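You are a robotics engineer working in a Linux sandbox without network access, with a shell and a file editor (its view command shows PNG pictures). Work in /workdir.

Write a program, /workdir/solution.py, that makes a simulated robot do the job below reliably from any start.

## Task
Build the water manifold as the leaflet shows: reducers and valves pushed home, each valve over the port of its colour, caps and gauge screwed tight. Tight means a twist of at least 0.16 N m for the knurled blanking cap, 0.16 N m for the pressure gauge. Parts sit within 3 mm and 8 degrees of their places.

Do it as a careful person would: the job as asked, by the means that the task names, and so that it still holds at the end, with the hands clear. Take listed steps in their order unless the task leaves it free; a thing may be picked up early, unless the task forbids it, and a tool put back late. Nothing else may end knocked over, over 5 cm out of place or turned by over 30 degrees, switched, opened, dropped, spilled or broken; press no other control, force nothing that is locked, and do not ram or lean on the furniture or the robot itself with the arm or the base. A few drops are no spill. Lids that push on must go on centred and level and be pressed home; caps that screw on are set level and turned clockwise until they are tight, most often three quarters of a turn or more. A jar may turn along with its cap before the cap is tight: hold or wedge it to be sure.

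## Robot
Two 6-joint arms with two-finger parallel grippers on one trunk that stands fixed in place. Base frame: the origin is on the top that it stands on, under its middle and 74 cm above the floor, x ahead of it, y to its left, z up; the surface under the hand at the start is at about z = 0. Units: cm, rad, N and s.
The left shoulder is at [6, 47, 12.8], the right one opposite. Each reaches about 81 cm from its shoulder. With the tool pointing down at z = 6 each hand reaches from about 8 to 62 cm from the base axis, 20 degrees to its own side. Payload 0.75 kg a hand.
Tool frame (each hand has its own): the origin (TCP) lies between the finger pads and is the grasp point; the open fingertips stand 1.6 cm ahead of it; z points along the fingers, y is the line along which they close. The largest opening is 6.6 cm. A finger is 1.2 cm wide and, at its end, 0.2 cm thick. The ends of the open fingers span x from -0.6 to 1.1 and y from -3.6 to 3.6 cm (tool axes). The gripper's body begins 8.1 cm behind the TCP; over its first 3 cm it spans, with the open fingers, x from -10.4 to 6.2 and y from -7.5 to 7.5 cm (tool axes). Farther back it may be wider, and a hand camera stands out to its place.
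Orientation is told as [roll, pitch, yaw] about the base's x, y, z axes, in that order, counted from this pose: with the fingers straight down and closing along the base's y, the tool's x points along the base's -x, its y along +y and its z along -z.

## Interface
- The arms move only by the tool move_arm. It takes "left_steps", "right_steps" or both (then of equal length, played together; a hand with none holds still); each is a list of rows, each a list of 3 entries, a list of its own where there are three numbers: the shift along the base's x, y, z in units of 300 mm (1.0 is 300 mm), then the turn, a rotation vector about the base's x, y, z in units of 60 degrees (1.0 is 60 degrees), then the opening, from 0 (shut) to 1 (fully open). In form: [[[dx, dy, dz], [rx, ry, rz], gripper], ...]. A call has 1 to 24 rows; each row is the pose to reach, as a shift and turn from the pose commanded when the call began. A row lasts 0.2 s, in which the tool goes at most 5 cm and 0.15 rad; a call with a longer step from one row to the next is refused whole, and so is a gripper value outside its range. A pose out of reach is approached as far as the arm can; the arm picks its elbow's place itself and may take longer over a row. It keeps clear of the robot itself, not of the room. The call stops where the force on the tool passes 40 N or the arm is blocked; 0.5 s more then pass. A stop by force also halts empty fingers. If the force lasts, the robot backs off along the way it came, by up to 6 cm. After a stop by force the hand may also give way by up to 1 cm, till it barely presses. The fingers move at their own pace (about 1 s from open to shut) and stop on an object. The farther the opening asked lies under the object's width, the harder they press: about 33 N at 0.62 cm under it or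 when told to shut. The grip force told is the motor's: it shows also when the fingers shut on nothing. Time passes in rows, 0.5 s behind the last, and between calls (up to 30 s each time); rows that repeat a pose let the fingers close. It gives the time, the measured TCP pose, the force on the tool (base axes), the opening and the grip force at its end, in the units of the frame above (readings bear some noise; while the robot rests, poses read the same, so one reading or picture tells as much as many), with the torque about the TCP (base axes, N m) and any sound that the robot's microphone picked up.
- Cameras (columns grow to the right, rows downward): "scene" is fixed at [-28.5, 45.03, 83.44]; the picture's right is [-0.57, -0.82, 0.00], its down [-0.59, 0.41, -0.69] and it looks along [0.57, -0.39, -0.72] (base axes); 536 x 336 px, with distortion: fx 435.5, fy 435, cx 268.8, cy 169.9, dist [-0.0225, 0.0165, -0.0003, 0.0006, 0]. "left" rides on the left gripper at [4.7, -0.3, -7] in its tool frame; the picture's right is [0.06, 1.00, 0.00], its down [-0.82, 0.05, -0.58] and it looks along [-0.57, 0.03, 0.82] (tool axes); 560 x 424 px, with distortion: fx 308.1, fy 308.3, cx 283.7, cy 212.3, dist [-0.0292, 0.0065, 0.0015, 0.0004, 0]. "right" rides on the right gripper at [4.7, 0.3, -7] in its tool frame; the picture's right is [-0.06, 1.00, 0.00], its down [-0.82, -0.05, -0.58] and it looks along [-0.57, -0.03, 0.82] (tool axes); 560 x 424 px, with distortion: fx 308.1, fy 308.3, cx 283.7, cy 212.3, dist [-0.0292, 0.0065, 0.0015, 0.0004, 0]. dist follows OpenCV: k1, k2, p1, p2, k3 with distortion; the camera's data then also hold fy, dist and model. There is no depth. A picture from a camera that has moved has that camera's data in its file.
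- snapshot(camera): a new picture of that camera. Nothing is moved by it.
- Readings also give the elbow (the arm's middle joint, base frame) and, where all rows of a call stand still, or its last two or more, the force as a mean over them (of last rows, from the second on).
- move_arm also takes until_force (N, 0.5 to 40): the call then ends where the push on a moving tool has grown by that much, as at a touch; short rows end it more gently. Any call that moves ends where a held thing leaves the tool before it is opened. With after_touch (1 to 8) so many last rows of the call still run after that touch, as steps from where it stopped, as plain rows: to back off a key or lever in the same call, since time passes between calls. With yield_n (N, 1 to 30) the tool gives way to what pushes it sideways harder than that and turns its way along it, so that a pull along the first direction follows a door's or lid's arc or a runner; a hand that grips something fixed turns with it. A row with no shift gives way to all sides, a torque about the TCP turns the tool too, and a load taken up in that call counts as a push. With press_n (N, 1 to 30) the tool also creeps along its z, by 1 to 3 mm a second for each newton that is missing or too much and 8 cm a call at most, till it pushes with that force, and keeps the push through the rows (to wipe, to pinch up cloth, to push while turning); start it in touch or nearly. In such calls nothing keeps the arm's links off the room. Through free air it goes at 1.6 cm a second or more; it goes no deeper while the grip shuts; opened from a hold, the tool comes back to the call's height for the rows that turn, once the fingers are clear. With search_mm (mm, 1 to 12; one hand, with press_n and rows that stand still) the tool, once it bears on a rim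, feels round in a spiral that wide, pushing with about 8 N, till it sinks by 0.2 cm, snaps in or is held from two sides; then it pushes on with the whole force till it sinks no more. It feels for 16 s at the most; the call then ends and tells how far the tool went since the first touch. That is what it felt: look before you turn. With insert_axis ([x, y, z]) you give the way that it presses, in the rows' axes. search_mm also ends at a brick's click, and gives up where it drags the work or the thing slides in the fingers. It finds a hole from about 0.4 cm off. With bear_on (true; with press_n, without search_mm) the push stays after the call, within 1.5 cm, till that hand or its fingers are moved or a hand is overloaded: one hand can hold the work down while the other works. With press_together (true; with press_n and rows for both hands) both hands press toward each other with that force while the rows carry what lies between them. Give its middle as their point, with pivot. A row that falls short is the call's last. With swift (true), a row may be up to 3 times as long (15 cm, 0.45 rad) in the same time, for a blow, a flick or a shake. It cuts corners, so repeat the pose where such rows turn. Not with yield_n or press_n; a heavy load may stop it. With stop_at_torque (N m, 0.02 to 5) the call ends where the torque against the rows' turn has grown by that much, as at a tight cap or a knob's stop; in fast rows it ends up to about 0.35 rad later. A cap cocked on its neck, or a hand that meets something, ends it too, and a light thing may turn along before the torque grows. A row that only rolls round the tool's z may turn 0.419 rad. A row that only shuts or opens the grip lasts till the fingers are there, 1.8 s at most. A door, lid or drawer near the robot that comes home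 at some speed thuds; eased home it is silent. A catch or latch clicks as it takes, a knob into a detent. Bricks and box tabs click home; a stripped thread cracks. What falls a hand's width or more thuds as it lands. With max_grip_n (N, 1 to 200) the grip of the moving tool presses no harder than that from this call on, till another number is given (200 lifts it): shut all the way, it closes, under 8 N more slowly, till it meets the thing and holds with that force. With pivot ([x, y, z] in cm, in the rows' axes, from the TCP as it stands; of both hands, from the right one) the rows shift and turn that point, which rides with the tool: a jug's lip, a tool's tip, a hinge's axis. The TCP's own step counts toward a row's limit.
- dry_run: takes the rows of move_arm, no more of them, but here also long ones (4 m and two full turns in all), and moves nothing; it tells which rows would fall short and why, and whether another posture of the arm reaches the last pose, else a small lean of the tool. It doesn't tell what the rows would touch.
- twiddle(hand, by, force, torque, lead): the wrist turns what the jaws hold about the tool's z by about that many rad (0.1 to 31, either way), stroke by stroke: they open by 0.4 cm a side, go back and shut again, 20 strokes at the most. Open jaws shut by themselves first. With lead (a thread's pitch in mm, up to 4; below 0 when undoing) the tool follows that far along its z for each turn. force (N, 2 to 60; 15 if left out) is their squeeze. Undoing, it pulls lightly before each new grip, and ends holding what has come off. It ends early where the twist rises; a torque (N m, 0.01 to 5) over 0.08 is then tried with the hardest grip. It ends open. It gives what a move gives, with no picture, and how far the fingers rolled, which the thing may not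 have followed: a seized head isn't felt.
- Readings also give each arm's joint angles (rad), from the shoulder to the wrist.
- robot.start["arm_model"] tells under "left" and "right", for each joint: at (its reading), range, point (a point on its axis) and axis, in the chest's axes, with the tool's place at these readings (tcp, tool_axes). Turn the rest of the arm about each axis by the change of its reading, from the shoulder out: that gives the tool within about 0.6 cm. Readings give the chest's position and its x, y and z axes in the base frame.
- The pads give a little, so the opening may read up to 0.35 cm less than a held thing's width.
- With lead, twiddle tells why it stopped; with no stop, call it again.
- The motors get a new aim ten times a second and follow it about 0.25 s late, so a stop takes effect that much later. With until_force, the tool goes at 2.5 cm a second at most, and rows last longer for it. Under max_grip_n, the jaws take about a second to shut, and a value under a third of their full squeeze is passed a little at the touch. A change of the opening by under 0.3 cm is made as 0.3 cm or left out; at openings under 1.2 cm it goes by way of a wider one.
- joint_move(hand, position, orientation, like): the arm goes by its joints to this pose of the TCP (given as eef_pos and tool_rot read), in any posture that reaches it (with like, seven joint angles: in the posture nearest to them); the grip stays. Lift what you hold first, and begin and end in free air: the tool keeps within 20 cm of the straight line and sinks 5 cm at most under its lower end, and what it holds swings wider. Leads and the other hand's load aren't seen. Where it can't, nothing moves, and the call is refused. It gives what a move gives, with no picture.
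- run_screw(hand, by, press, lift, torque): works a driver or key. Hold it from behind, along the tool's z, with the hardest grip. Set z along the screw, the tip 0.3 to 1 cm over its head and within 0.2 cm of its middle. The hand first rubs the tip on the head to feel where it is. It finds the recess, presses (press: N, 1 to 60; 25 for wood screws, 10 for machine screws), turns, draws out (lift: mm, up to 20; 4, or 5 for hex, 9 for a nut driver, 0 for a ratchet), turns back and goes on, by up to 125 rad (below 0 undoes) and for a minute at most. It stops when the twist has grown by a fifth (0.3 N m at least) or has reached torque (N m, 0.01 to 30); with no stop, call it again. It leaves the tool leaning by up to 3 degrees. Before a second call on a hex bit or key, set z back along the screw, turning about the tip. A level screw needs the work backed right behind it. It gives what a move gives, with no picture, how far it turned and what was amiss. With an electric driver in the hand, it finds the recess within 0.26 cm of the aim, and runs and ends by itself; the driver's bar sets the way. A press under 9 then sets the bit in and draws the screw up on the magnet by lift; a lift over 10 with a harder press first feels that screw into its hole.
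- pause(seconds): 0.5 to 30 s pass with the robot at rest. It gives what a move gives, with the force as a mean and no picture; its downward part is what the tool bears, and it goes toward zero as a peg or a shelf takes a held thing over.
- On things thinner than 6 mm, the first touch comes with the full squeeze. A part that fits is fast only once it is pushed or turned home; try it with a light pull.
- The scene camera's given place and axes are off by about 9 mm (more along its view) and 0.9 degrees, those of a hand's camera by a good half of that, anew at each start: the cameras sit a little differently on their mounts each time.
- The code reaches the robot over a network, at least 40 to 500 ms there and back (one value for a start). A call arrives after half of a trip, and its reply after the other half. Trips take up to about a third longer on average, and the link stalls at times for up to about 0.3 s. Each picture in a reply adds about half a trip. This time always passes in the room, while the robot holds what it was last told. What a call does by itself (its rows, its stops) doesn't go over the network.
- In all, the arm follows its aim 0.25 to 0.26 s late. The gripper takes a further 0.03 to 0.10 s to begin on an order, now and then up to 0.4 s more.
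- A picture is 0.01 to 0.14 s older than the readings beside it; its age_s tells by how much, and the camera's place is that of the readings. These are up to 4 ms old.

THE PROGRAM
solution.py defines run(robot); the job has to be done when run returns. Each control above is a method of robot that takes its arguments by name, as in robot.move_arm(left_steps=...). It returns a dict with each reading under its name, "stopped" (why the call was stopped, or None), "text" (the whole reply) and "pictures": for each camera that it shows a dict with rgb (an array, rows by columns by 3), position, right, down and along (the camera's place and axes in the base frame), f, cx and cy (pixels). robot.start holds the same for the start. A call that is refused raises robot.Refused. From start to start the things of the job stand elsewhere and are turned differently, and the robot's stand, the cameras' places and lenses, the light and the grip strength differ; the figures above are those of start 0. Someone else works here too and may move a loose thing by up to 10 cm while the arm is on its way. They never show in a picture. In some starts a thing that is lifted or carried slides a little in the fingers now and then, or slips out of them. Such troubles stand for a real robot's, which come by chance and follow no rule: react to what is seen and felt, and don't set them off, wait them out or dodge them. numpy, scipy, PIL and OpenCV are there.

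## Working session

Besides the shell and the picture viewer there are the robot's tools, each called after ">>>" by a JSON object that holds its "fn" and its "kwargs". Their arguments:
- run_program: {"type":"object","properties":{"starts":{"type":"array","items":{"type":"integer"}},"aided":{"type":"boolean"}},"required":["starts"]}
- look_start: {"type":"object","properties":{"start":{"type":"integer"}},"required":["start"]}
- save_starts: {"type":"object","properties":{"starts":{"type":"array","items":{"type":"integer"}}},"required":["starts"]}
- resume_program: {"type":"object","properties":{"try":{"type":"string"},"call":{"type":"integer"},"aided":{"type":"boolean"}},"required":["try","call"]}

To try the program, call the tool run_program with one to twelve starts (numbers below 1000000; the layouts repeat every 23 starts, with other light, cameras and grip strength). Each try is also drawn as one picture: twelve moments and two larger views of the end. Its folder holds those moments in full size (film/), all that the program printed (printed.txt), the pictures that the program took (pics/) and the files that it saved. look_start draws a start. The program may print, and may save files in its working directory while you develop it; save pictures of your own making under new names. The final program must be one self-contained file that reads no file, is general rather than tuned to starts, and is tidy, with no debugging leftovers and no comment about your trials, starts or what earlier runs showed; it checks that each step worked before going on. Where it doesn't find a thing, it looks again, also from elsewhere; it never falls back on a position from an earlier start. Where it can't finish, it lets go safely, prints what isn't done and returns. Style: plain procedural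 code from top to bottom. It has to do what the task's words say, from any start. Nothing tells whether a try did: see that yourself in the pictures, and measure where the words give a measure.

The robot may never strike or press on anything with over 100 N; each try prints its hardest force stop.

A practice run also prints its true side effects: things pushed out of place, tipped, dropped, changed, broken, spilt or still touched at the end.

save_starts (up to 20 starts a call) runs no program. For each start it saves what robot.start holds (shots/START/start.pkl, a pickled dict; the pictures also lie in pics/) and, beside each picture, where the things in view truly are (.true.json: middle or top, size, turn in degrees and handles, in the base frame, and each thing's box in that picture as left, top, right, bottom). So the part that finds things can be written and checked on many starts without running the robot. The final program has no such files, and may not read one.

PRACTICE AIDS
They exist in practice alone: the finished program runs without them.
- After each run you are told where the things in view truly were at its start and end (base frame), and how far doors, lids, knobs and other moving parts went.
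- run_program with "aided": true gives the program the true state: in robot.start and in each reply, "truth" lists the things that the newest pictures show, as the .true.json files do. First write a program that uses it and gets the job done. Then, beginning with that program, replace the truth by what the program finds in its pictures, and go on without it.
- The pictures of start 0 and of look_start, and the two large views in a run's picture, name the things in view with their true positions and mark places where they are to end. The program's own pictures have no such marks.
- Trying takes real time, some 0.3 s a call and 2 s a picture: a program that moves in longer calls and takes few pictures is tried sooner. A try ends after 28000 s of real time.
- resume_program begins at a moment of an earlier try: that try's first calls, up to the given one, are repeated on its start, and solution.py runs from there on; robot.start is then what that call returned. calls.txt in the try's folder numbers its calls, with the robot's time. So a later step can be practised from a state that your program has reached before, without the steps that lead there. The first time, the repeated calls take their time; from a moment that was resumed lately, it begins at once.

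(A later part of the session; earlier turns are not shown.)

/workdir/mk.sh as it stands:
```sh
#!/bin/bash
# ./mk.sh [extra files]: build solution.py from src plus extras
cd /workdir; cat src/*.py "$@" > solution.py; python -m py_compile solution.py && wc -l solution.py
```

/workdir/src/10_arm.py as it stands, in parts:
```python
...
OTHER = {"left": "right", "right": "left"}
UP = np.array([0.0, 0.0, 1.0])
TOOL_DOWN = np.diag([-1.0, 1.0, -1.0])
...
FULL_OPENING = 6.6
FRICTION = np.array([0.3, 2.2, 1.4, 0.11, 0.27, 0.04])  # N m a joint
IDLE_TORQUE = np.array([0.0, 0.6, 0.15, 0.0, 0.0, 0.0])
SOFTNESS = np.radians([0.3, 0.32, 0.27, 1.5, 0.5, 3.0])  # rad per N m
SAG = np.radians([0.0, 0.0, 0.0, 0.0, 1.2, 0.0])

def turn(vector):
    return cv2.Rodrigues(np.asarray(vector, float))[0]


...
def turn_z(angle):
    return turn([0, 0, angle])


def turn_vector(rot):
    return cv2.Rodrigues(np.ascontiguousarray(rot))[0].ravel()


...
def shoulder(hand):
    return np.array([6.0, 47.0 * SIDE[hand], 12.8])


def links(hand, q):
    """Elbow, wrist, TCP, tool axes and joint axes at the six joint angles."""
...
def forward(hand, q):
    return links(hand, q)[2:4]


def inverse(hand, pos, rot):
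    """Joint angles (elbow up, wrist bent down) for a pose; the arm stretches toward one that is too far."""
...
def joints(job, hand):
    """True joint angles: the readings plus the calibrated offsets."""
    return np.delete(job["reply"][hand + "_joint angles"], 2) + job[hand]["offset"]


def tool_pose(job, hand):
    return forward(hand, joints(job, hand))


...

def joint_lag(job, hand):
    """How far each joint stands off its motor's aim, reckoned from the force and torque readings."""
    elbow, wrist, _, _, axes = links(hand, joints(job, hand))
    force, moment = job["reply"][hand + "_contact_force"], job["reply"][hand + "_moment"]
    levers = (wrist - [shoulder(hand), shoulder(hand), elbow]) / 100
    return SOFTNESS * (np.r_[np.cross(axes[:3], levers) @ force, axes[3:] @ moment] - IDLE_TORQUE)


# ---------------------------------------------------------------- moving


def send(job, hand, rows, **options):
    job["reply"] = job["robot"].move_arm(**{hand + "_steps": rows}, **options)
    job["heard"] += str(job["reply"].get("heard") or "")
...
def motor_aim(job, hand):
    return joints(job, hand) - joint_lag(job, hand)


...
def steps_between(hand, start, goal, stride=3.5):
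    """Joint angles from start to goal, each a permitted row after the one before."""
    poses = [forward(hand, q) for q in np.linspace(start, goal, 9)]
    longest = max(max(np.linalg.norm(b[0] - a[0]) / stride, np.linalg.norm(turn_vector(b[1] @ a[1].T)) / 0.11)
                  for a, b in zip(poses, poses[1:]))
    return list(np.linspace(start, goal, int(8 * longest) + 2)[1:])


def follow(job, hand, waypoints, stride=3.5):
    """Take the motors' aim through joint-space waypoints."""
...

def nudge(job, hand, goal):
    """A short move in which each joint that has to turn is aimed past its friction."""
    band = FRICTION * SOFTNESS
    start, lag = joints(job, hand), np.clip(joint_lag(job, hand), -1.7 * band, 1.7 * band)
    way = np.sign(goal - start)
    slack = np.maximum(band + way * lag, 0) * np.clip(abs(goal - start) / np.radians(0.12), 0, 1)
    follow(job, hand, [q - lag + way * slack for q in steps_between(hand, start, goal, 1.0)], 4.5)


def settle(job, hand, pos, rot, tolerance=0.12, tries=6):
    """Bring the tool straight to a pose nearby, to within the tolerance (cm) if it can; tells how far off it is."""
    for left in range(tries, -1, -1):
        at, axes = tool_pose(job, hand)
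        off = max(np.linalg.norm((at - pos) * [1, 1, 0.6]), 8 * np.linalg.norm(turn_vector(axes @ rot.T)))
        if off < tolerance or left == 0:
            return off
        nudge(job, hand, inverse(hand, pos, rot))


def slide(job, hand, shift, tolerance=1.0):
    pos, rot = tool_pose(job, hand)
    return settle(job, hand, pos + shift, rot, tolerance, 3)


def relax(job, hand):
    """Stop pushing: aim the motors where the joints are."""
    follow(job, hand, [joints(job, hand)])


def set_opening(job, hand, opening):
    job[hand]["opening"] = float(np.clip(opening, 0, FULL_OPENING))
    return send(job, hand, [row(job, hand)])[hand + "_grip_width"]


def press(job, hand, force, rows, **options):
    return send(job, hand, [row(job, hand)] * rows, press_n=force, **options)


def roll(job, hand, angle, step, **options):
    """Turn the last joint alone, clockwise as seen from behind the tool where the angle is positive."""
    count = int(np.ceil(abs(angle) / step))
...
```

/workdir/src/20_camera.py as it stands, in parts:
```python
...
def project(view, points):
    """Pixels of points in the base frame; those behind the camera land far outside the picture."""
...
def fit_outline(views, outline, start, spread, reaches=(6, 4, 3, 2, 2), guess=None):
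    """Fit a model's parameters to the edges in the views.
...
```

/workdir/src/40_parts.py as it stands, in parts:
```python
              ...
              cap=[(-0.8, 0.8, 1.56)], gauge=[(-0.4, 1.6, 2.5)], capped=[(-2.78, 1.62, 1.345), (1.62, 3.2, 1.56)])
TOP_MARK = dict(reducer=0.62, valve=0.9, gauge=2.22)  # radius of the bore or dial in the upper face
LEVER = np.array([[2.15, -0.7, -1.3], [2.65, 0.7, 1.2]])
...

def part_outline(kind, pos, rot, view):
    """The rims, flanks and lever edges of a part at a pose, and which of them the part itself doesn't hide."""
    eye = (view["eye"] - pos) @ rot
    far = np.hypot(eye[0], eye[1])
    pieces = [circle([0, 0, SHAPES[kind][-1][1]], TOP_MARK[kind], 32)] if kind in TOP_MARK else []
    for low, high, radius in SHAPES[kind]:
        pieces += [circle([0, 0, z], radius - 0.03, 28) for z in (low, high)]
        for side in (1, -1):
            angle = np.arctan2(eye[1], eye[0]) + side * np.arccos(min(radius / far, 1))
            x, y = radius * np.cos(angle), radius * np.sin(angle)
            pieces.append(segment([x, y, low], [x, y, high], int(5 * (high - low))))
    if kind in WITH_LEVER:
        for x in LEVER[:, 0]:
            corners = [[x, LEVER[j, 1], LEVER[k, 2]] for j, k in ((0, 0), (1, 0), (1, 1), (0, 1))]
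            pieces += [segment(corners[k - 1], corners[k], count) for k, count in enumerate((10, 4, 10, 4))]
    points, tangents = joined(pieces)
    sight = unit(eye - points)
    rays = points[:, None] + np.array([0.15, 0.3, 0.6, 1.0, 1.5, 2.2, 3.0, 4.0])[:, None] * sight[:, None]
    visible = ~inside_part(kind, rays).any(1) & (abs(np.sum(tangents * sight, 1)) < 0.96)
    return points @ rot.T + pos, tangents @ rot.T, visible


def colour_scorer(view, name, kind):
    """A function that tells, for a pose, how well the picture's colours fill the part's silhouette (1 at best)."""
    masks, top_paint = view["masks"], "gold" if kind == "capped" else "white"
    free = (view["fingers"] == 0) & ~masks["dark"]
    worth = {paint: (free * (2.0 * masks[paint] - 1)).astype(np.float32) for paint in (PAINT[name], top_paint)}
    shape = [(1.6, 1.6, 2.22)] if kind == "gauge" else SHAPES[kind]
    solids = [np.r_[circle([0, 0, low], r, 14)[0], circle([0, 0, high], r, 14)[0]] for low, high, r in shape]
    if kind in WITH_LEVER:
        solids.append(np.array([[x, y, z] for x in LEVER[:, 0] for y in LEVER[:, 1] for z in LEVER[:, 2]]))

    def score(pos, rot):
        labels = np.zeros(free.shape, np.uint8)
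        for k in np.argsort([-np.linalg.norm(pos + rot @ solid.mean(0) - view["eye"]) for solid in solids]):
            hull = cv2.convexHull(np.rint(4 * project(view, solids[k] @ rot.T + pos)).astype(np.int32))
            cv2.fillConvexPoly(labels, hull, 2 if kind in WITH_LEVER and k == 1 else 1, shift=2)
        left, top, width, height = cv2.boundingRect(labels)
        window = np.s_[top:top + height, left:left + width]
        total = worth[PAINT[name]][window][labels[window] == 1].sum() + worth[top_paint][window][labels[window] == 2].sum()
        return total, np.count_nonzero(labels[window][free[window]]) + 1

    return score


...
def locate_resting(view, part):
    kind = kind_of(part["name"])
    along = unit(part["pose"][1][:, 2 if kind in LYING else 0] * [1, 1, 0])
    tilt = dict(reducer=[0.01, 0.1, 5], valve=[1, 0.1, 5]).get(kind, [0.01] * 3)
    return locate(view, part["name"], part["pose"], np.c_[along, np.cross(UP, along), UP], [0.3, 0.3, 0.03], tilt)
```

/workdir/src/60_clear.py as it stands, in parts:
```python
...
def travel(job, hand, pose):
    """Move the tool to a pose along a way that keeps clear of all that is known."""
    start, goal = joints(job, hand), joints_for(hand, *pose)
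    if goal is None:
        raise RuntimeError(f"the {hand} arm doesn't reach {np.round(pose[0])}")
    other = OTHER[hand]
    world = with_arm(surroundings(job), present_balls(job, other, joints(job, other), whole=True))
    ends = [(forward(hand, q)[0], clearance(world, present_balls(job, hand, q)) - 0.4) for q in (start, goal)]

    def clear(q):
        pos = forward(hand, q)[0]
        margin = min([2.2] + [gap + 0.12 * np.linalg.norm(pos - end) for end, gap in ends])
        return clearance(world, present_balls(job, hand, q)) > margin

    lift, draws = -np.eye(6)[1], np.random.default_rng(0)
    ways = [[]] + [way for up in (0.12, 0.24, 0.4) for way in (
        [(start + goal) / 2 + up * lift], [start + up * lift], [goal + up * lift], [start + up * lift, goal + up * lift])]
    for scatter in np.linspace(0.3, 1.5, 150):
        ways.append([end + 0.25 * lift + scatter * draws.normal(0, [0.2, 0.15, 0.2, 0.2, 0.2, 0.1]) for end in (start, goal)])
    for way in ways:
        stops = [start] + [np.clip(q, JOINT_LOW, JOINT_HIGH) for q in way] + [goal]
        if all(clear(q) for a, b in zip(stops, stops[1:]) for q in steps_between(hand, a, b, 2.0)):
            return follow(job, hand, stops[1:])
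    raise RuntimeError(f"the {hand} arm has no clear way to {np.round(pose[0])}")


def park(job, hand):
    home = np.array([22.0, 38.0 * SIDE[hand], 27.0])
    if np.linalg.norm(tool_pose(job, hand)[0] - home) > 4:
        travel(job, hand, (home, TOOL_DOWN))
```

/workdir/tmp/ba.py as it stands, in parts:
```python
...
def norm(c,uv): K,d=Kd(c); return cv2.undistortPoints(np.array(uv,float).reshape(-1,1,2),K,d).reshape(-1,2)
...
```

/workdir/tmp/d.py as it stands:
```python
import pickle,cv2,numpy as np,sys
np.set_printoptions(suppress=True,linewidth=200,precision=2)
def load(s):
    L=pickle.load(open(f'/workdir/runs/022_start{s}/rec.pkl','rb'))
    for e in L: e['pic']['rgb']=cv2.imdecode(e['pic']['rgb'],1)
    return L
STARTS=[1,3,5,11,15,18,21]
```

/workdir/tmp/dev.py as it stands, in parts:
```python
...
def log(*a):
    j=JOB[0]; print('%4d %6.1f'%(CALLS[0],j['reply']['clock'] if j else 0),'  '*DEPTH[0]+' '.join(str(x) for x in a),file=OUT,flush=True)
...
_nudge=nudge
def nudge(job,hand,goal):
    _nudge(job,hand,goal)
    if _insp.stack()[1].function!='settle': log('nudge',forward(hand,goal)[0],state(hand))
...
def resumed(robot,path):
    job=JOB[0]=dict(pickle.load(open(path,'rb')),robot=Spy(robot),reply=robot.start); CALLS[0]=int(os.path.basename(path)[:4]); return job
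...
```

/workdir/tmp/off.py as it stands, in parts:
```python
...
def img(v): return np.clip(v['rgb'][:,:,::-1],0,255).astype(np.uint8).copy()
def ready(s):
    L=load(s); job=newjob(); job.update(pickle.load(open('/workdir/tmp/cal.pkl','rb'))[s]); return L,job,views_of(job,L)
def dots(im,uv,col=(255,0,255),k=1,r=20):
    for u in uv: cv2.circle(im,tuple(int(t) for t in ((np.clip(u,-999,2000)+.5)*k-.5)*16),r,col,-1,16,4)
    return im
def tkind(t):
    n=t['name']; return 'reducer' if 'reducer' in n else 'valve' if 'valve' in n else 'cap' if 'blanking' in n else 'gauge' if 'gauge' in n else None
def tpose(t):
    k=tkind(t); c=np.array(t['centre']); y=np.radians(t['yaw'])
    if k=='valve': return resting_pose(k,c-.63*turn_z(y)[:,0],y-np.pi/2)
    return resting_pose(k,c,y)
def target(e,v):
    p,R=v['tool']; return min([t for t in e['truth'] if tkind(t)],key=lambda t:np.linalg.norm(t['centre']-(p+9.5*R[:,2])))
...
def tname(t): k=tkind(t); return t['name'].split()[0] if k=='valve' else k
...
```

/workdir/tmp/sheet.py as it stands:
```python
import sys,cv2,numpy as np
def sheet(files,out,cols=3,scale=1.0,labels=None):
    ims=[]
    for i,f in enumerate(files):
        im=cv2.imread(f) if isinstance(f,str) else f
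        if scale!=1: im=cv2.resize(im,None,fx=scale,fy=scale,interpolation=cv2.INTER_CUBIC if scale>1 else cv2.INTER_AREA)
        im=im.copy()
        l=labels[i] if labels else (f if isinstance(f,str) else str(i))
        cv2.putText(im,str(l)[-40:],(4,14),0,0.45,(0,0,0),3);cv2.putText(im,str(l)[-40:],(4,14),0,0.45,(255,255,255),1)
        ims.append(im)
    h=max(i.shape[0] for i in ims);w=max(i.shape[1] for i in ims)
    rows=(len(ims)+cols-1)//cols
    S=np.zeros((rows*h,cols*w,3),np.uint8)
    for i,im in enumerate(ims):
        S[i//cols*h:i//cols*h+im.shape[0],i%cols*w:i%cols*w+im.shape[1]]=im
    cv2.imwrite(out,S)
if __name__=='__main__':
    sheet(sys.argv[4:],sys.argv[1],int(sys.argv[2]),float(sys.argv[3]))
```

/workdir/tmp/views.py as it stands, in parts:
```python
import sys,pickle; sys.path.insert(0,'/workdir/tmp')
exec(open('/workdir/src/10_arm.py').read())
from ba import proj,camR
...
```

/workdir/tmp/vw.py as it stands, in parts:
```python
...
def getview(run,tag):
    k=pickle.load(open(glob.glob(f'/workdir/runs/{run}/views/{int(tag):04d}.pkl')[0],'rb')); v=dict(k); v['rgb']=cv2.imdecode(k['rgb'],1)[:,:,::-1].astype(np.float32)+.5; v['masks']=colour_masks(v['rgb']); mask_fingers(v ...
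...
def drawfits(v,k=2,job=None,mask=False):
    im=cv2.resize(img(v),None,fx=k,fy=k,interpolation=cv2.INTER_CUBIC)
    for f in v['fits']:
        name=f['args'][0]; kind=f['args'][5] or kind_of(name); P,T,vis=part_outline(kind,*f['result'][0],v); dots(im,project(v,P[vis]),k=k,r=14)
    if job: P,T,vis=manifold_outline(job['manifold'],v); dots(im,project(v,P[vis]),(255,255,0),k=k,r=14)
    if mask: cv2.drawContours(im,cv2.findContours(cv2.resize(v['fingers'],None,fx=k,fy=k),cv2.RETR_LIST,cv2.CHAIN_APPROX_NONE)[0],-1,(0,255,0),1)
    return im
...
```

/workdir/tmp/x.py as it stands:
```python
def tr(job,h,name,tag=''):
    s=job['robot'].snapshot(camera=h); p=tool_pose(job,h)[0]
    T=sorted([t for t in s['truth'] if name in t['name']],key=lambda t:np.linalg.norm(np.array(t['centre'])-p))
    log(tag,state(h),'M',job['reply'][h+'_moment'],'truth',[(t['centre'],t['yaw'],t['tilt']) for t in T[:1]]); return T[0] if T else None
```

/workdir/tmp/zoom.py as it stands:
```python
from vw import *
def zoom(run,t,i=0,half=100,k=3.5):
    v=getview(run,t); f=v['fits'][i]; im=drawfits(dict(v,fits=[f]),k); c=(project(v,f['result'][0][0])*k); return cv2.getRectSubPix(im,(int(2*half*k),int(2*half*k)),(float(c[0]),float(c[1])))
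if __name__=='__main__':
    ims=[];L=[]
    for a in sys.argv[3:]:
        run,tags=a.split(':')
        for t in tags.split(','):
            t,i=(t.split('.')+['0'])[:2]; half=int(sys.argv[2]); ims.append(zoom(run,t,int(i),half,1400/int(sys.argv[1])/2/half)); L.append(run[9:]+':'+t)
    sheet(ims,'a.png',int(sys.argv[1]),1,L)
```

View /workdir/tmp/a.png

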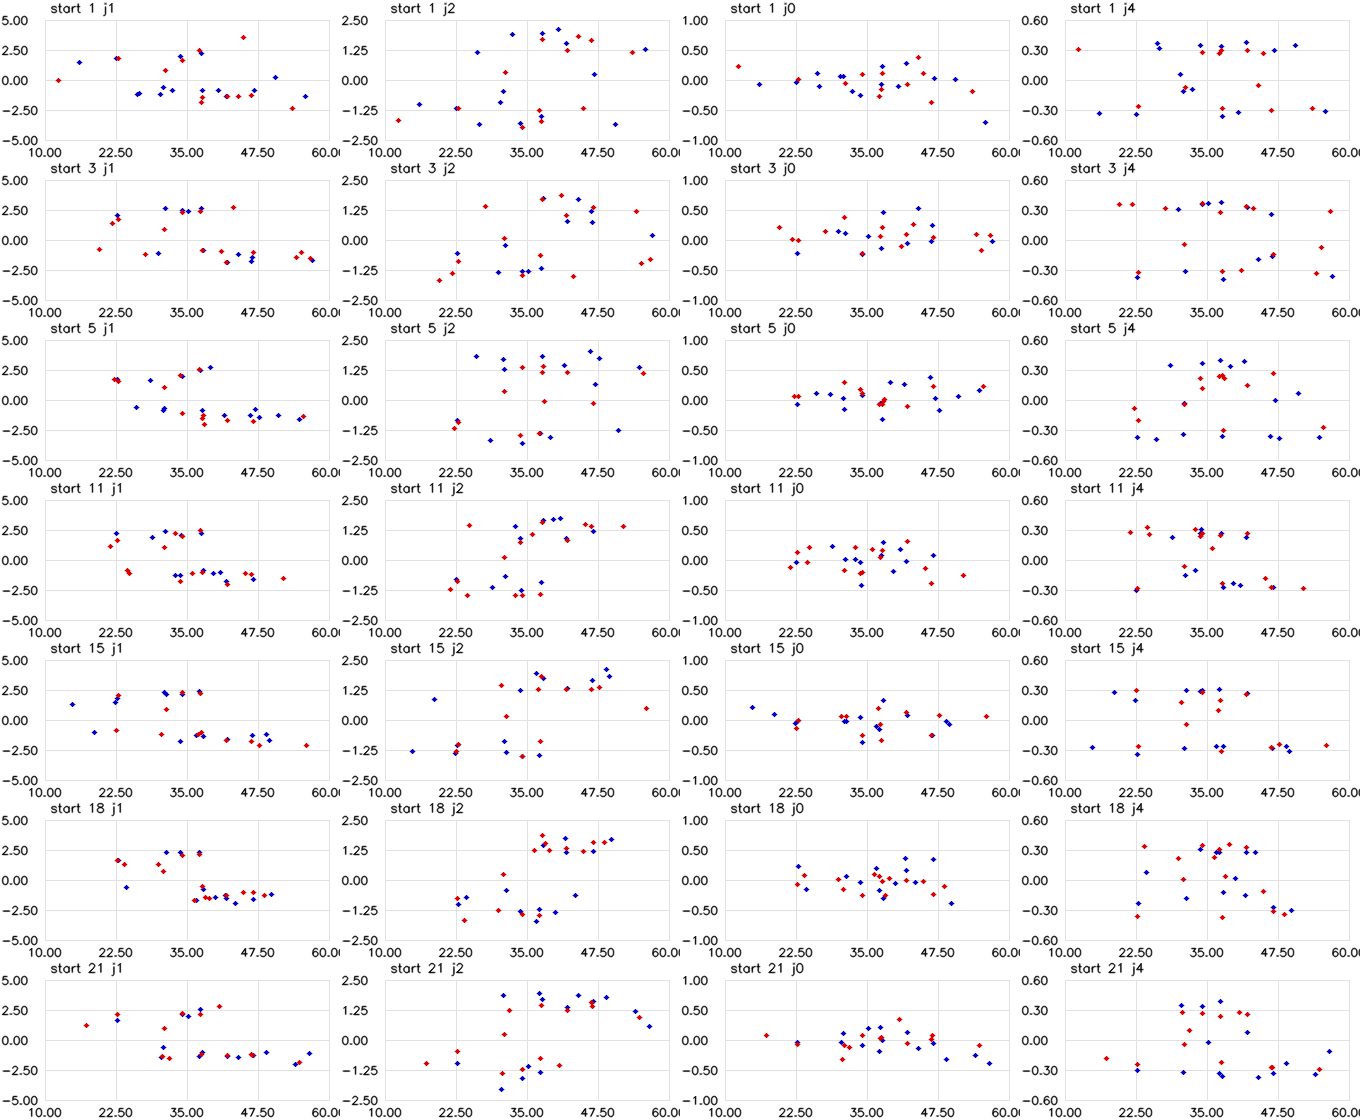

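```bash
cd /workdir && python - <<'EOF'
p='src/10_arm.py'; s=open(p).read()
s=s.replace('''FRICTION = np.array([0.3, 2.2, 1.4, 0.11, 0.27, 0.04])  # N m a joint
IDLE_TORQUE = np.array([0.0, 0.6, 0.15, 0.0, 0.0, 0.0])
SOFTNESS = np.radians([0.3, 0.32, 0.27, 1.5, 0.5, 3.0])  # rad per N m
''','''SHOULDER = np.eye(6)[1]
FRICTION = np.array([0.3, 0.0, 1.4, 0.11, 0.28, 0.04])  # N m a joint; the shoulder's grows with the arm's reach
SOFTNESS = np.radians([0.3, 0.35, 0.3, 1.6, 0.8, 3.0])  # rad per N m, within the friction
LOAD_SOFTNESS = np.radians([0.3, 0.15, 0.14, 1.6, 1.4, 3.0])  # and beyond it
''')
a=s.index('def joint_lag'); b=s.index('# ---------------------------------------------------------------- moving')
s=s[:a]+'''def joint_lag(job, hand):
    """How far each joint stands off its motor's aim, and how much of that friction alone can hold."""
    elbow, wrist, _, _, axes = links(hand, joints(job, hand))
    force, moment = job["reply"][hand + "_contact_force"], job["reply"][hand + "_moment"]
    levers = (wrist - [shoulder(hand), shoulder(hand), elbow]) / 100
    reach = np.hypot(*levers[0, :2])
    torque = np.r_[np.cross(axes[:3], levers) @ force, axes[3:] @ moment] - 1.75 * reach * SHOULDER
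    friction = FRICTION + 5.0 * reach * SHOULDER
    held = np.clip(torque, -friction, friction)
    return SOFTNESS * held + LOAD_SOFTNESS * (torque - held), SOFTNESS * friction


'''+s[b:]
s=s.replace("return joints(job, hand) - joint_lag(job, hand)","return joints(job, hand) - joint_lag(job, hand)[0]")
a=s.index('def nudge'); b=s.index('def set_opening')
s=s[:a]+'''def nudge(job, hand, goal):
    """A short move in which each joint that has to turn is aimed past its friction."""
    start, (lag, band) = joints(job, hand), joint_lag(job, hand)
    lag, way = np.clip(lag, -1.3 * band, 1.3 * band), np.sign(goal - start)
    slack = np.maximum(band + way * lag, 0) * np.clip(abs(goal - start) / np.radians(0.12), 0, 1)
    follow(job, hand, [q - lag + way * slack for q in steps_between(hand, start, goal, 1.0)], 4.5)


def pose_error(hand, q, pos, rot):
    """How far the tool is off a pose: sideways counts in full, height and turn for less."""
    at, axes = forward(hand, q)
    return np.r_[(at - pos) * [1, 1, 0.5], 7 * turn_vector(axes @ rot.T)]


def easy_goal(hand, start, pos, rot, tolerance):
    """Joint angles for a pose nearby that leave the shoulder and elbow, which stick, alone where that will do."""
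    goal = inverse(hand, pos, rot)
    slopes = np.array([pose_error(hand, goal + 1e-4 * step, pos, rot) for step in np.eye(6)]).T / 1e-4
    for still in ([1, 2], [1], [2]):
        free, change = np.delete(np.arange(6), still), np.zeros(6)
        change[still] = (start - goal)[still]
        change[free] = np.linalg.lstsq(slopes[:, free], -slopes @ change, rcond=None)[0]
        if np.linalg.norm(slopes @ change) < min(0.7 * tolerance, 0.15):
            return goal + change
    return goal


def settle(job, hand, pos, rot, tolerance=0.13, tries=7):
    """Bring the tool straight to a pose nearby, to within the tolerance (cm) if it can; tells how far off it is."""
    for left in range(tries, -1, -1):
        off = np.linalg.norm(pose_error(hand, joints(job, hand), pos, rot))
        if off < tolerance or left == 0:
            return off
        nudge(job, hand, easy_goal(hand, joints(job, hand), pos, rot, tolerance))


def slide(job, hand, shift, tolerance=0.8):
    pos, rot = tool_pose(job, hand)
    return settle(job, hand, pos + shift, rot, tolerance, 3)


def relax(job, hand):
    """Stop pushing: leave each motor no more lag than its joint's friction holds."""
    lag, band = joint_lag(job, hand)
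    if np.any(abs(lag) > 1.2 * band):
        follow(job, hand, [joints(job, hand) - np.clip(lag, -0.7 * band, 0.7 * band)])


'''+s[b:]
open(p,'w').write(s)
p='src/60_clear.py'; s=open(p).read()
s=s.replace("lift, draws = -np.eye(6)[1],","lift, draws = -SHOULDER,"); open(p,'w').write(s)
EOF
cat > tmp/e.py <<'EOF'
def run(robot):
    job=resumed(robot,'/workdir/runs/027_start11/ck/0131.pkl'); D=[]; rng=np.random.default_rng(1)
    try:
        for h,PP in (('right',[[22.7,1.3,15],[22,-20,16],[30,3,12],[10,-25,6]]),('left',[[22.7,1.3,20],[30,30,8],[22,-6,14],[23,8,18]])):
            park(job,OTHER[h])
            for P in PP*3:
                P=np.array(P,float); R=turn_z(rng.uniform(-1,1))@TOOL_DOWN
                travel(job,h,(P+[-1,3,5],R)); travel(job,h,(P+1.7*UP,R)); E=[]
                for k in range(6):
                    q=joints(job,h); g=easy_goal(h,q,P,R,.12); lag,band=joint_lag(job,h); nudge(job,h,g); q2=joints(job,h); e=pose_error(h,q2,P,R)
                    D.append((h,P,q,g,q2,lag,band,joint_lag(job,h)[0],e)); E.append('%.2f/%.2f/%+.2f'%(np.linalg.norm(e),np.linalg.norm(e[:2]),2*e[2]))
                log(h,P,*E)
    except Exception: log(traceback.format_exc())
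    pickle.dump(D,open('D.pkl','wb'))
EOF
./mk.sh tmp/dev.py tmp/x.py tmp/e.py
```

```text
1648 solution.py
```

>>> {"fn": "resume_program", "kwargs": {"try": "027_start11", "call": 131, "aided": true}}

```text
start 11: the program ran to its end; ended at 355 s after 17 calls; force stops 0; side effects: none; picture: runs/030_start11/film.png
truly, at the start (base frame, cm): copper reducer middle [35.4, -4.2, 1.1], turned 135.0 degrees; blue valve middle [31.3, -24.2, 1.2], turned -140.0 degrees; knurled blanking cap middle [21.6, 22.7, 0.8], turned 161.0 degrees; copper reducer middle [3.0, 13.1, 1.1], turned 127.0 degrees; green valve middle [7.7, -10.7, 1.2], turned 165.0 degrees; knurled blanking cap middle [10.7, 6.3, 0.8], turned 122.0 degrees; copper reducer middle [35.1, 20.1, 1.1], turned 74.0 degrees; yellow valve middle [38.5, -44.4, 1.2], turned 42.0 degrees; knurled blanking cap middle [28.7, -36.3, 0.8], turned -26.0 degrees; copper reducer middle [29.0, 23.4, 1.1], turned 111.0 degrees; red valve middle [3.6, -22.3, 1.2], turned -57.0 degrees; pressure gauge middle [11.0, -1.8, 1.6], turned 64.0 degrees; leaflet middle [55.8, -14.4, 13.3], turned -84.0 degrees
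truly, at the end (base frame, cm): copper reducer middle [35.4, -4.2, 1.1], turned 135.0 degrees; blue valve middle [31.3, -24.2, 1.2], turned -140.0 degrees; knurled blanking cap middle [21.6, 22.7, 0.8], turned 161.0 degrees; copper reducer middle [3.0, 13.1, 1.1], turned 127.0 degrees; green valve middle [7.7, -10.7, 1.2], turned 165.0 degrees; knurled blanking cap middle [10.7, 6.3, 0.8], turned 122.0 degrees; copper reducer middle [35.1, 20.1, 1.1], turned 74.0 degrees; yellow valve middle [38.5, -44.4, 1.2], turned 42.0 degrees; knurled blanking cap middle [28.7, -36.3, 0.8], turned -26.0 degrees; copper reducer middle [29.0, 23.4, 1.1], turned 111.0 degrees; red valve middle [3.6, -22.3, 1.2], turned -57.0 degrees; pressure gauge middle [23.0, -20.0, 6.6], turned -115.0 degrees; leaflet middle [55.8, -14.4, 13.3], turned -84.0 degrees
```

```bash
cd /workdir && grep -v nudge runs/030_start11/out.txt | cut -c1-200 | tail -24
```

```text
 140  343.8 right [22.7  1.3 15. ] 0.08/0.03/+0.12 0.11/0.11/-0.04 0.05/0.04/-0.04 0.13/0.12/+0.06 0.15/0.13/+0.15 0.21/0.19/+0.15
 148  355.1 right [ 22. -20.  16.] 0.19/0.18/-0.06 0.15/0.10/-0.20 0.11/0.05/-0.00 0.09/0.07/-0.00 0.09/0.07/-0.00 0.21/0.16/-0.00
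 148  355.1 Traceback (most recent call last):
  File "solution.py", line 1642, in run
    travel(job,h,(P+[-1,3,5],R)); travel(job,h,(P+1.7*UP,R)); E=[]
    ~~~~~~^^^^^^^^^^^^^^^^^^^^^^
  File "solution.py", line 882, in travel
    raise RuntimeError(f"the {hand} arm doesn't reach {np.round(pose[0])}")
RuntimeError: the right arm doesn't reach [29.  6. 17.]
```

```bash
cd /workdir && sed -i 's/\[30,3,12\]/[28,-3,12]/; s/\[22,-6,14\]/[22,-4,17]/; s/P+\[-1,3,5\]/P+[-1,3*SIDE[h],5]/' tmp/e.py && ./mk.sh tmp/dev.py tmp/x.py tmp/e.py
```

```text
1648 solution.py
```

>>> {"fn": "resume_program", "kwargs": {"try": "027_start11", "call": 131, "aided": true}}

```text
start 11: the program ran to its end; ended at 613 s after 194 calls; force stops 0; side effects: none; picture: runs/031_start11/film.png
truly, at the start (base frame, cm): copper reducer middle [35.4, -4.2, 1.1], turned 135.0 degrees; blue valve middle [31.3, -24.2, 1.2], turned -140.0 degrees; knurled blanking cap middle [21.6, 22.7, 0.8], turned 161.0 degrees; copper reducer middle [3.0, 13.1, 1.1], turned 127.0 degrees; green valve middle [7.7, -10.7, 1.2], turned 165.0 degrees; knurled blanking cap middle [10.7, 6.3, 0.8], turned 122.0 degrees; copper reducer middle [35.1, 20.1, 1.1], turned 74.0 degrees; yellow valve middle [38.5, -44.4, 1.2], turned 42.0 degrees; knurled blanking cap middle [28.7, -36.3, 0.8], turned -26.0 degrees; copper reducer middle [29.0, 23.4, 1.1], turned 111.0 degrees; red valve middle [3.6, -22.3, 1.2], turned -57.0 degrees; pressure gauge middle [11.0, -1.8, 1.6], turned 64.0 degrees; leaflet middle [55.8, -14.4, 13.3], turned -84.0 degrees
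truly, at the end (base frame, cm): copper reducer middle [35.4, -4.2, 1.1], turned 135.0 degrees; blue valve middle [31.3, -24.2, 1.2], turned -140.0 degrees; knurled blanking cap middle [21.6, 22.7, 0.8], turned 161.0 degrees; copper reducer middle [3.0, 13.1, 1.1], turned 127.0 degrees; green valve middle [7.7, -10.7, 1.2], turned 165.0 degrees; knurled blanking cap middle [10.7, 6.3, 0.8], turned 122.0 degrees; copper reducer middle [35.1, 20.1, 1.1], turned 74.0 degrees; yellow valve middle [38.5, -44.4, 1.2], turned 42.0 degrees; knurled blanking cap middle [28.7, -36.3, 0.8], turned -26.0 degrees; copper reducer middle [29.0, 23.4, 1.1], turned 111.0 degrees; red valve middle [3.6, -22.3, 1.2], turned -57.0 degrees; knurled blanking cap middle [20.8, -31.5, 0.8], turned -70.0 degrees; pressure gauge middle [23.0, -20.0, 6.6], turned -115.0 degrees; leaflet middle [55.8, -14.4, 13.3], turned -84.0 degrees
```

```bash
cd /workdir && grep -v nudge runs/031_start11/out.txt | cut -c1-200 | tail -24
```

```text
 140  343.8 right [22.7  1.3 15. ] 0.08/0.04/+0.05 0.27/0.21/-0.31 0.12/0.11/-0.05 0.15/0.14/-0.05 0.10/0.08/+0.00 0.14/0.14/+0.00
 148  354.9 right [ 22. -20.  16.] 0.06/0.04/-0.05 0.15/0.12/-0.14 0.12/0.04/-0.20 0.13/0.06/-0.20 0.11/0.09/+0.09 0.14/0.10/+0.09
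 156  367.4 right [28. -3. 12.] 0.25/0.21/+0.23 0.23/0.21/-0.17 0.21/0.20/+0.04 0.23/0.21/+0.10 0.11/0.08/+0.10 0.10/0.06/+0.15
 164  379.6 right [ 10. -25.   6.] 0.10/0.08/+0.00 0.14/0.11/-0.11 0.08/0.04/-0.11 0.09/0.01/-0.16 0.12/0.08/-0.11 0.13/0.10/-0.11
 172  391.8 right [22.7  1.3 15. ] 0.24/0.23/-0.02 0.11/0.06/-0.17 0.13/0.09/-0.12 0.09/0.08/-0.06 0.03/0.01/-0.00 0.09/0.07/+0.00
 180  403.1 right [ 22. -20.  16.] 0.12/0.03/-0.23 0.14/0.12/-0.08 0.12/0.11/+0.00 0.12/0.11/+0.00 0.11/0.09/+0.01 0.10/0.09/+0.06
 188  414.3 right [28. -3. 12.] 0.21/0.20/+0.08 0.21/0.20/+0.03 0.09/0.06/-0.12 0.14/0.09/-0.22 0.05/0.01/-0.05 0.14/0.14/+0.01
 196  425.9 right [ 10. -25.   6.] 0.15/0.13/+0.10 0.06/0.04/-0.05 0.15/0.15/-0.05 0.16/0.12/-0.10 0.19/0.18/-0.10 0.08/0.04/-0.10
 204  437.6 right [22.7  1.3 15. ] 0.22/0.15/-0.34 0.11/0.03/+0.20 0.07/0.03/-0.07 0.30/0.24/-0.34 0.09/0.07/-0.07 0.09/0.07/+0.05
 212  449.1 right [ 22. -20.  16.] 0.24/0.23/+0.03 0.18/0.17/-0.07 0.12/0.05/-0.19 0.04/0.03/+0.01 0.06/0.04/-0.05 0.20/0.18/-0.05
 220  461.5 right [28. -3. 12.] 0.29/0.27/-0.23 0.14/0.13/-0.04 0.06/0.04/+0.04 0.11/0.09/+0.04 0.18/0.18/+0.01 0.08/0.07/+0.01
 228  472.8 right [ 10. -25.   6.] 0.11/0.08/+0.15 0.06/0.05/-0.01 0.25/0.24/-0.13 0.11/0.03/-0.18 0.08/0.06/+0.09 0.13/0.10/+0.16
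 237  487.5 left [22.7  1.3 20. ] 0.13/0.09/+0.14 0.12/0.03/-0.23 0.08/0.07/-0.05 0.26/0.22/+0.26 0.21/0.12/-0.31 0.11/0.09/-0.10
 245  499.3 left [30. 30.  8.] 0.15/0.14/+0.07 0.15/0.14/+0.07 0.12/0.12/-0.05 0.11/0.10/-0.04 0.18/0.14/-0.12 0.12/0.09/-0.12
 253  511.4 left [22. -4. 17.] 0.16/0.11/-0.18 0.15/0.12/+0.18 0.21/0.03/-0.33 0.16/0.08/-0.17 0.14/0.06/+0.24 0.15/0.05/-0.22
 261  521.8 left [23.  8. 18.] 0.07/0.06/+0.03 0.11/0.06/-0.18 0.09/0.05/+0.09 0.23/0.21/+0.11 0.13/0.11/+0.05 0.08/0.03/+0.05
 269  532.6 left [22.7  1.3 20. ] 0.19/0.15/-0.23 0.14/0.14/-0.05 0.19/0.18/+0.04 0.11/0.10/+0.04 0.18/0.16/+0.10 0.22/0.19/+0.16
 277  544.3 left [30. 30.  8.] 0.09/0.05/+0.03 0.15/0.15/-0.00 0.17/0.15/-0.00 0.09/0.06/-0.09 0.18/0.17/-0.09 0.20/0.16/-0.15
 285  556.3 left [22. -4. 17.] 0.34/0.32/-0.17 0.32/0.31/+0.13 0.15/0.10/-0.07 0.22/0.16/+0.29 0.16/0.15/-0.12 0.32/0.30/-0.05
 293  566.8 left [23.  8. 18.] 0.16/0.15/-0.09 0.14/0.06/-0.24 0.26/0.24/-0.15 0.09/0.08/-0.00 0.09/0.07/-0.00 0.23/0.20/+0.21
 301  578.2 left [22.7  1.3 20. ] 0.14/0.13/-0.11 0.13/0.04/-0.23 0.10/0.09/+0.01 0.09/0.08/+0.07 0.13/0.12/+0.07 0.15/0.13/+0.07
 309  590.1 left [30. 30.  8.] 0.04/0.04/-0.00 0.03/0.03/-0.00 0.05/0.04/-0.03 0.08/0.03/-0.09 0.13/0.12/-0.09 0.14/0.09/-0.21
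 317  602.1 left [22. -4. 17.] 0.47/0.04/-0.93 0.23/0.10/+0.42 0.09/0.08/-0.10 0.15/0.10/-0.21 0.15/0.11/-0.16 0.15/0.13/-0.01
 325  613.3 left [23.  8. 18.] 0.13/0.13/-0.03 0.05/0.04/-0.07 0.09/0.03/-0.16 0.16/0.08/-0.28 0.12/0.02/+0.21 0.22/0.18/-0.24
```

```bash
cd /workdir/tmp && python zoom.py 3 75 027_start11:191,200,203,205,213,213.1
```

```text
(no output)
```

View /workdir/tmp/a.png

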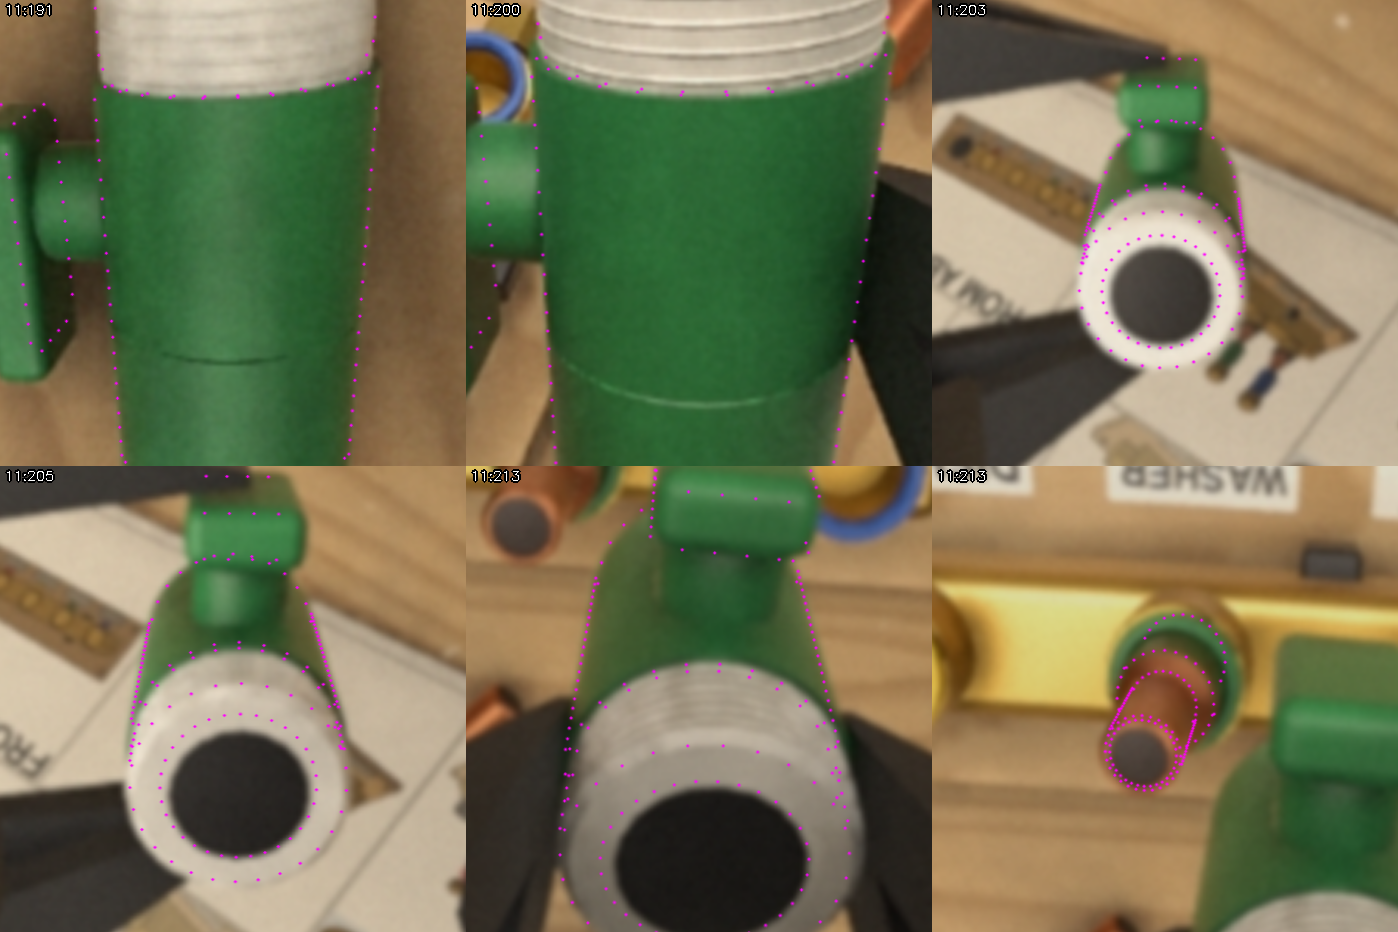

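```bash
cd /workdir/tmp && cat > sh1.py <<'EOF'
from vw import *
import off
G=off.__dict__
src=open('/workdir/src/40_parts.py').read(); a=src.index('def part_outline'); b=src.index('def colour_scorer')
exec(src[a:b].replace('int(5 * (high - low))','14'),G)
kind=sys.argv[1]
def setshape(x):
    if kind=='valve':
        G['SHAPES']['valve']=[(x[0],x[1],x[2]),(x[1],2.82,x[3])]; G['TOP_MARK']['valve']=x[4]; G['LEVER']=np.array([[x[5],-x[7],x[8]],[x[6],x[7],x[9]]])
    else: G['SHAPES']['reducer']=[(x[0],x[1],x[2]),(x[3],3.7,x[4])]; G['TOP_MARK']['reducer']=x[5]
X0=np.array([-2.78,1.62,1.345,1.29,.8,2.15,2.65,.7,-1.5,1.15]) if kind=='valve' else np.array([-3.7,.1,1.075,.42,.75,.6]); n=len(X0)
R='027_start11'
groups=[([188,191],'rest'),([196],0),([200,203,205],0),([213],0),([215],0),([217],0)] if kind=='valve' else [([136,139],'rest'),([145],0),([148,152,154],0),([163],0),([181,183,-213,-215,-217],0)]
V=[];P=[];S=[]
for tags,mode in groups:
    for t in tags:
        v=getview(R,abs(t)); f=v['fits'][int(t<0)]; v['fingers']=cv2.imdecode(f['fingers'],0); v['g']=len(P); v['floor']=f['args'][6]; V.append(v)
        if t==tags[0]: p=f['result'][0]
    P.append(p); S+=[.3,.3,.05 if mode else .3,.04,.04,.04]
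for s in STARTS[:5]:
    L,job,W=ready(s)
    for e,v in zip(L,W):
        if v['tool'][0][2]<15 and e['truth']:
            t=target(e,v)
            if tkind(t)==kind:
                best=max((locate_resting(v,dict(name=tname(t),pose=q)) for q in [tpose(t)]),key=lambda r:r[1])
                if best[1]>.55: v['g']=len(P); v['floor']=-9; V.append(v); P.append(best[0]); S+=[.3,.3,.05,.02,.02,.04]
print(len(V),len(P))
def pose(x,g): d=x[n+6*g:n+6*g+6]; return P[g][0]+d[:3],turn(d[3:])@P[g][1]
def outline(x,v):
    setshape(x); p,t,vis=G['part_outline'](kind,*pose(x,v['g']),v); return p,t,vis&(p[:,2]>v['floor'])
x,share,met=fit_outline(V,outline,np.r_[X0,np.zeros(len(S))],np.r_[np.full(n,.1),S],(4,3,2,2))
np.set_printoptions(precision=3); print(x[:n],share,met)
for g in range(len(groups)): print(groups[g],x[n+6*g:n+6*g+3],pose(x,g)[0])
setshape(x); ims=[]
for v in V[:12]:
    k=2; p,t,vis=outline(x,v); im=dots(cv2.resize(img(v),None,fx=k,fy=k,interpolation=cv2.INTER_CUBIC),project(v,p[vis]),k=k,r=16); c=project(v,pose(x,v['g'])[0])*k; ims.append(cv2.getRectSubPix(im,(350,400),(float(c[0]),float(c[1]))))
sheet(ims,kind+'.png',4,1)
EOF
(time python sh1.py valve) 2>&1 | tail -14 & python sh1.py reducer | tail; wait
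```

```text
32 25
[-3.641  0.12   1.068  0.46   0.721  0.6  ] 0.7614074914869466 3354
([136, 139], 'rest') [-0.003 -0.042  0.062] [28.572 23.568  1.135]
([145], 0) [-0.005 -0.007  0.073] [28.603 23.505  9.156]
([148, 152, 154], 0) [-0.018  0.028  0.001] [30.022  0.104 24.112]
([163], 0) [-0.048 -0.009  0.066] [21.924 -1.767 16.943]
([181, 183, -213, -215, -217], 0) [-0.051 -0.02   0.144] [22.581  1.213  9.147]
29 26
[-2.733  1.592  1.323  1.276  0.797  2.036  2.634  0.653 -1.407  1.194] 0.8296616837136114 4218
([188, 191], 'rest') [-0.006 -0.021  0.047] [  7.997 -10.589   1.353]
([196], 0) [-0.008 -0.008  0.033] [  8.282 -10.717   9.509]
([200, 203, 205], 0) [0.024 0.006 0.018] [30.17  -0.211 24.424]
([213], 0) [-0.114  0.008  0.234] [21.676  4.374 21.148]
([215], 0) [-0.089 -0.005  0.145] [21.481 -1.799 21.542]
([217], 0) [-0.071 -0.011  0.096] [21.853  5.092 21.273]

real	3m23.129s
user	3m21.819s
sys	0m0.686s
```

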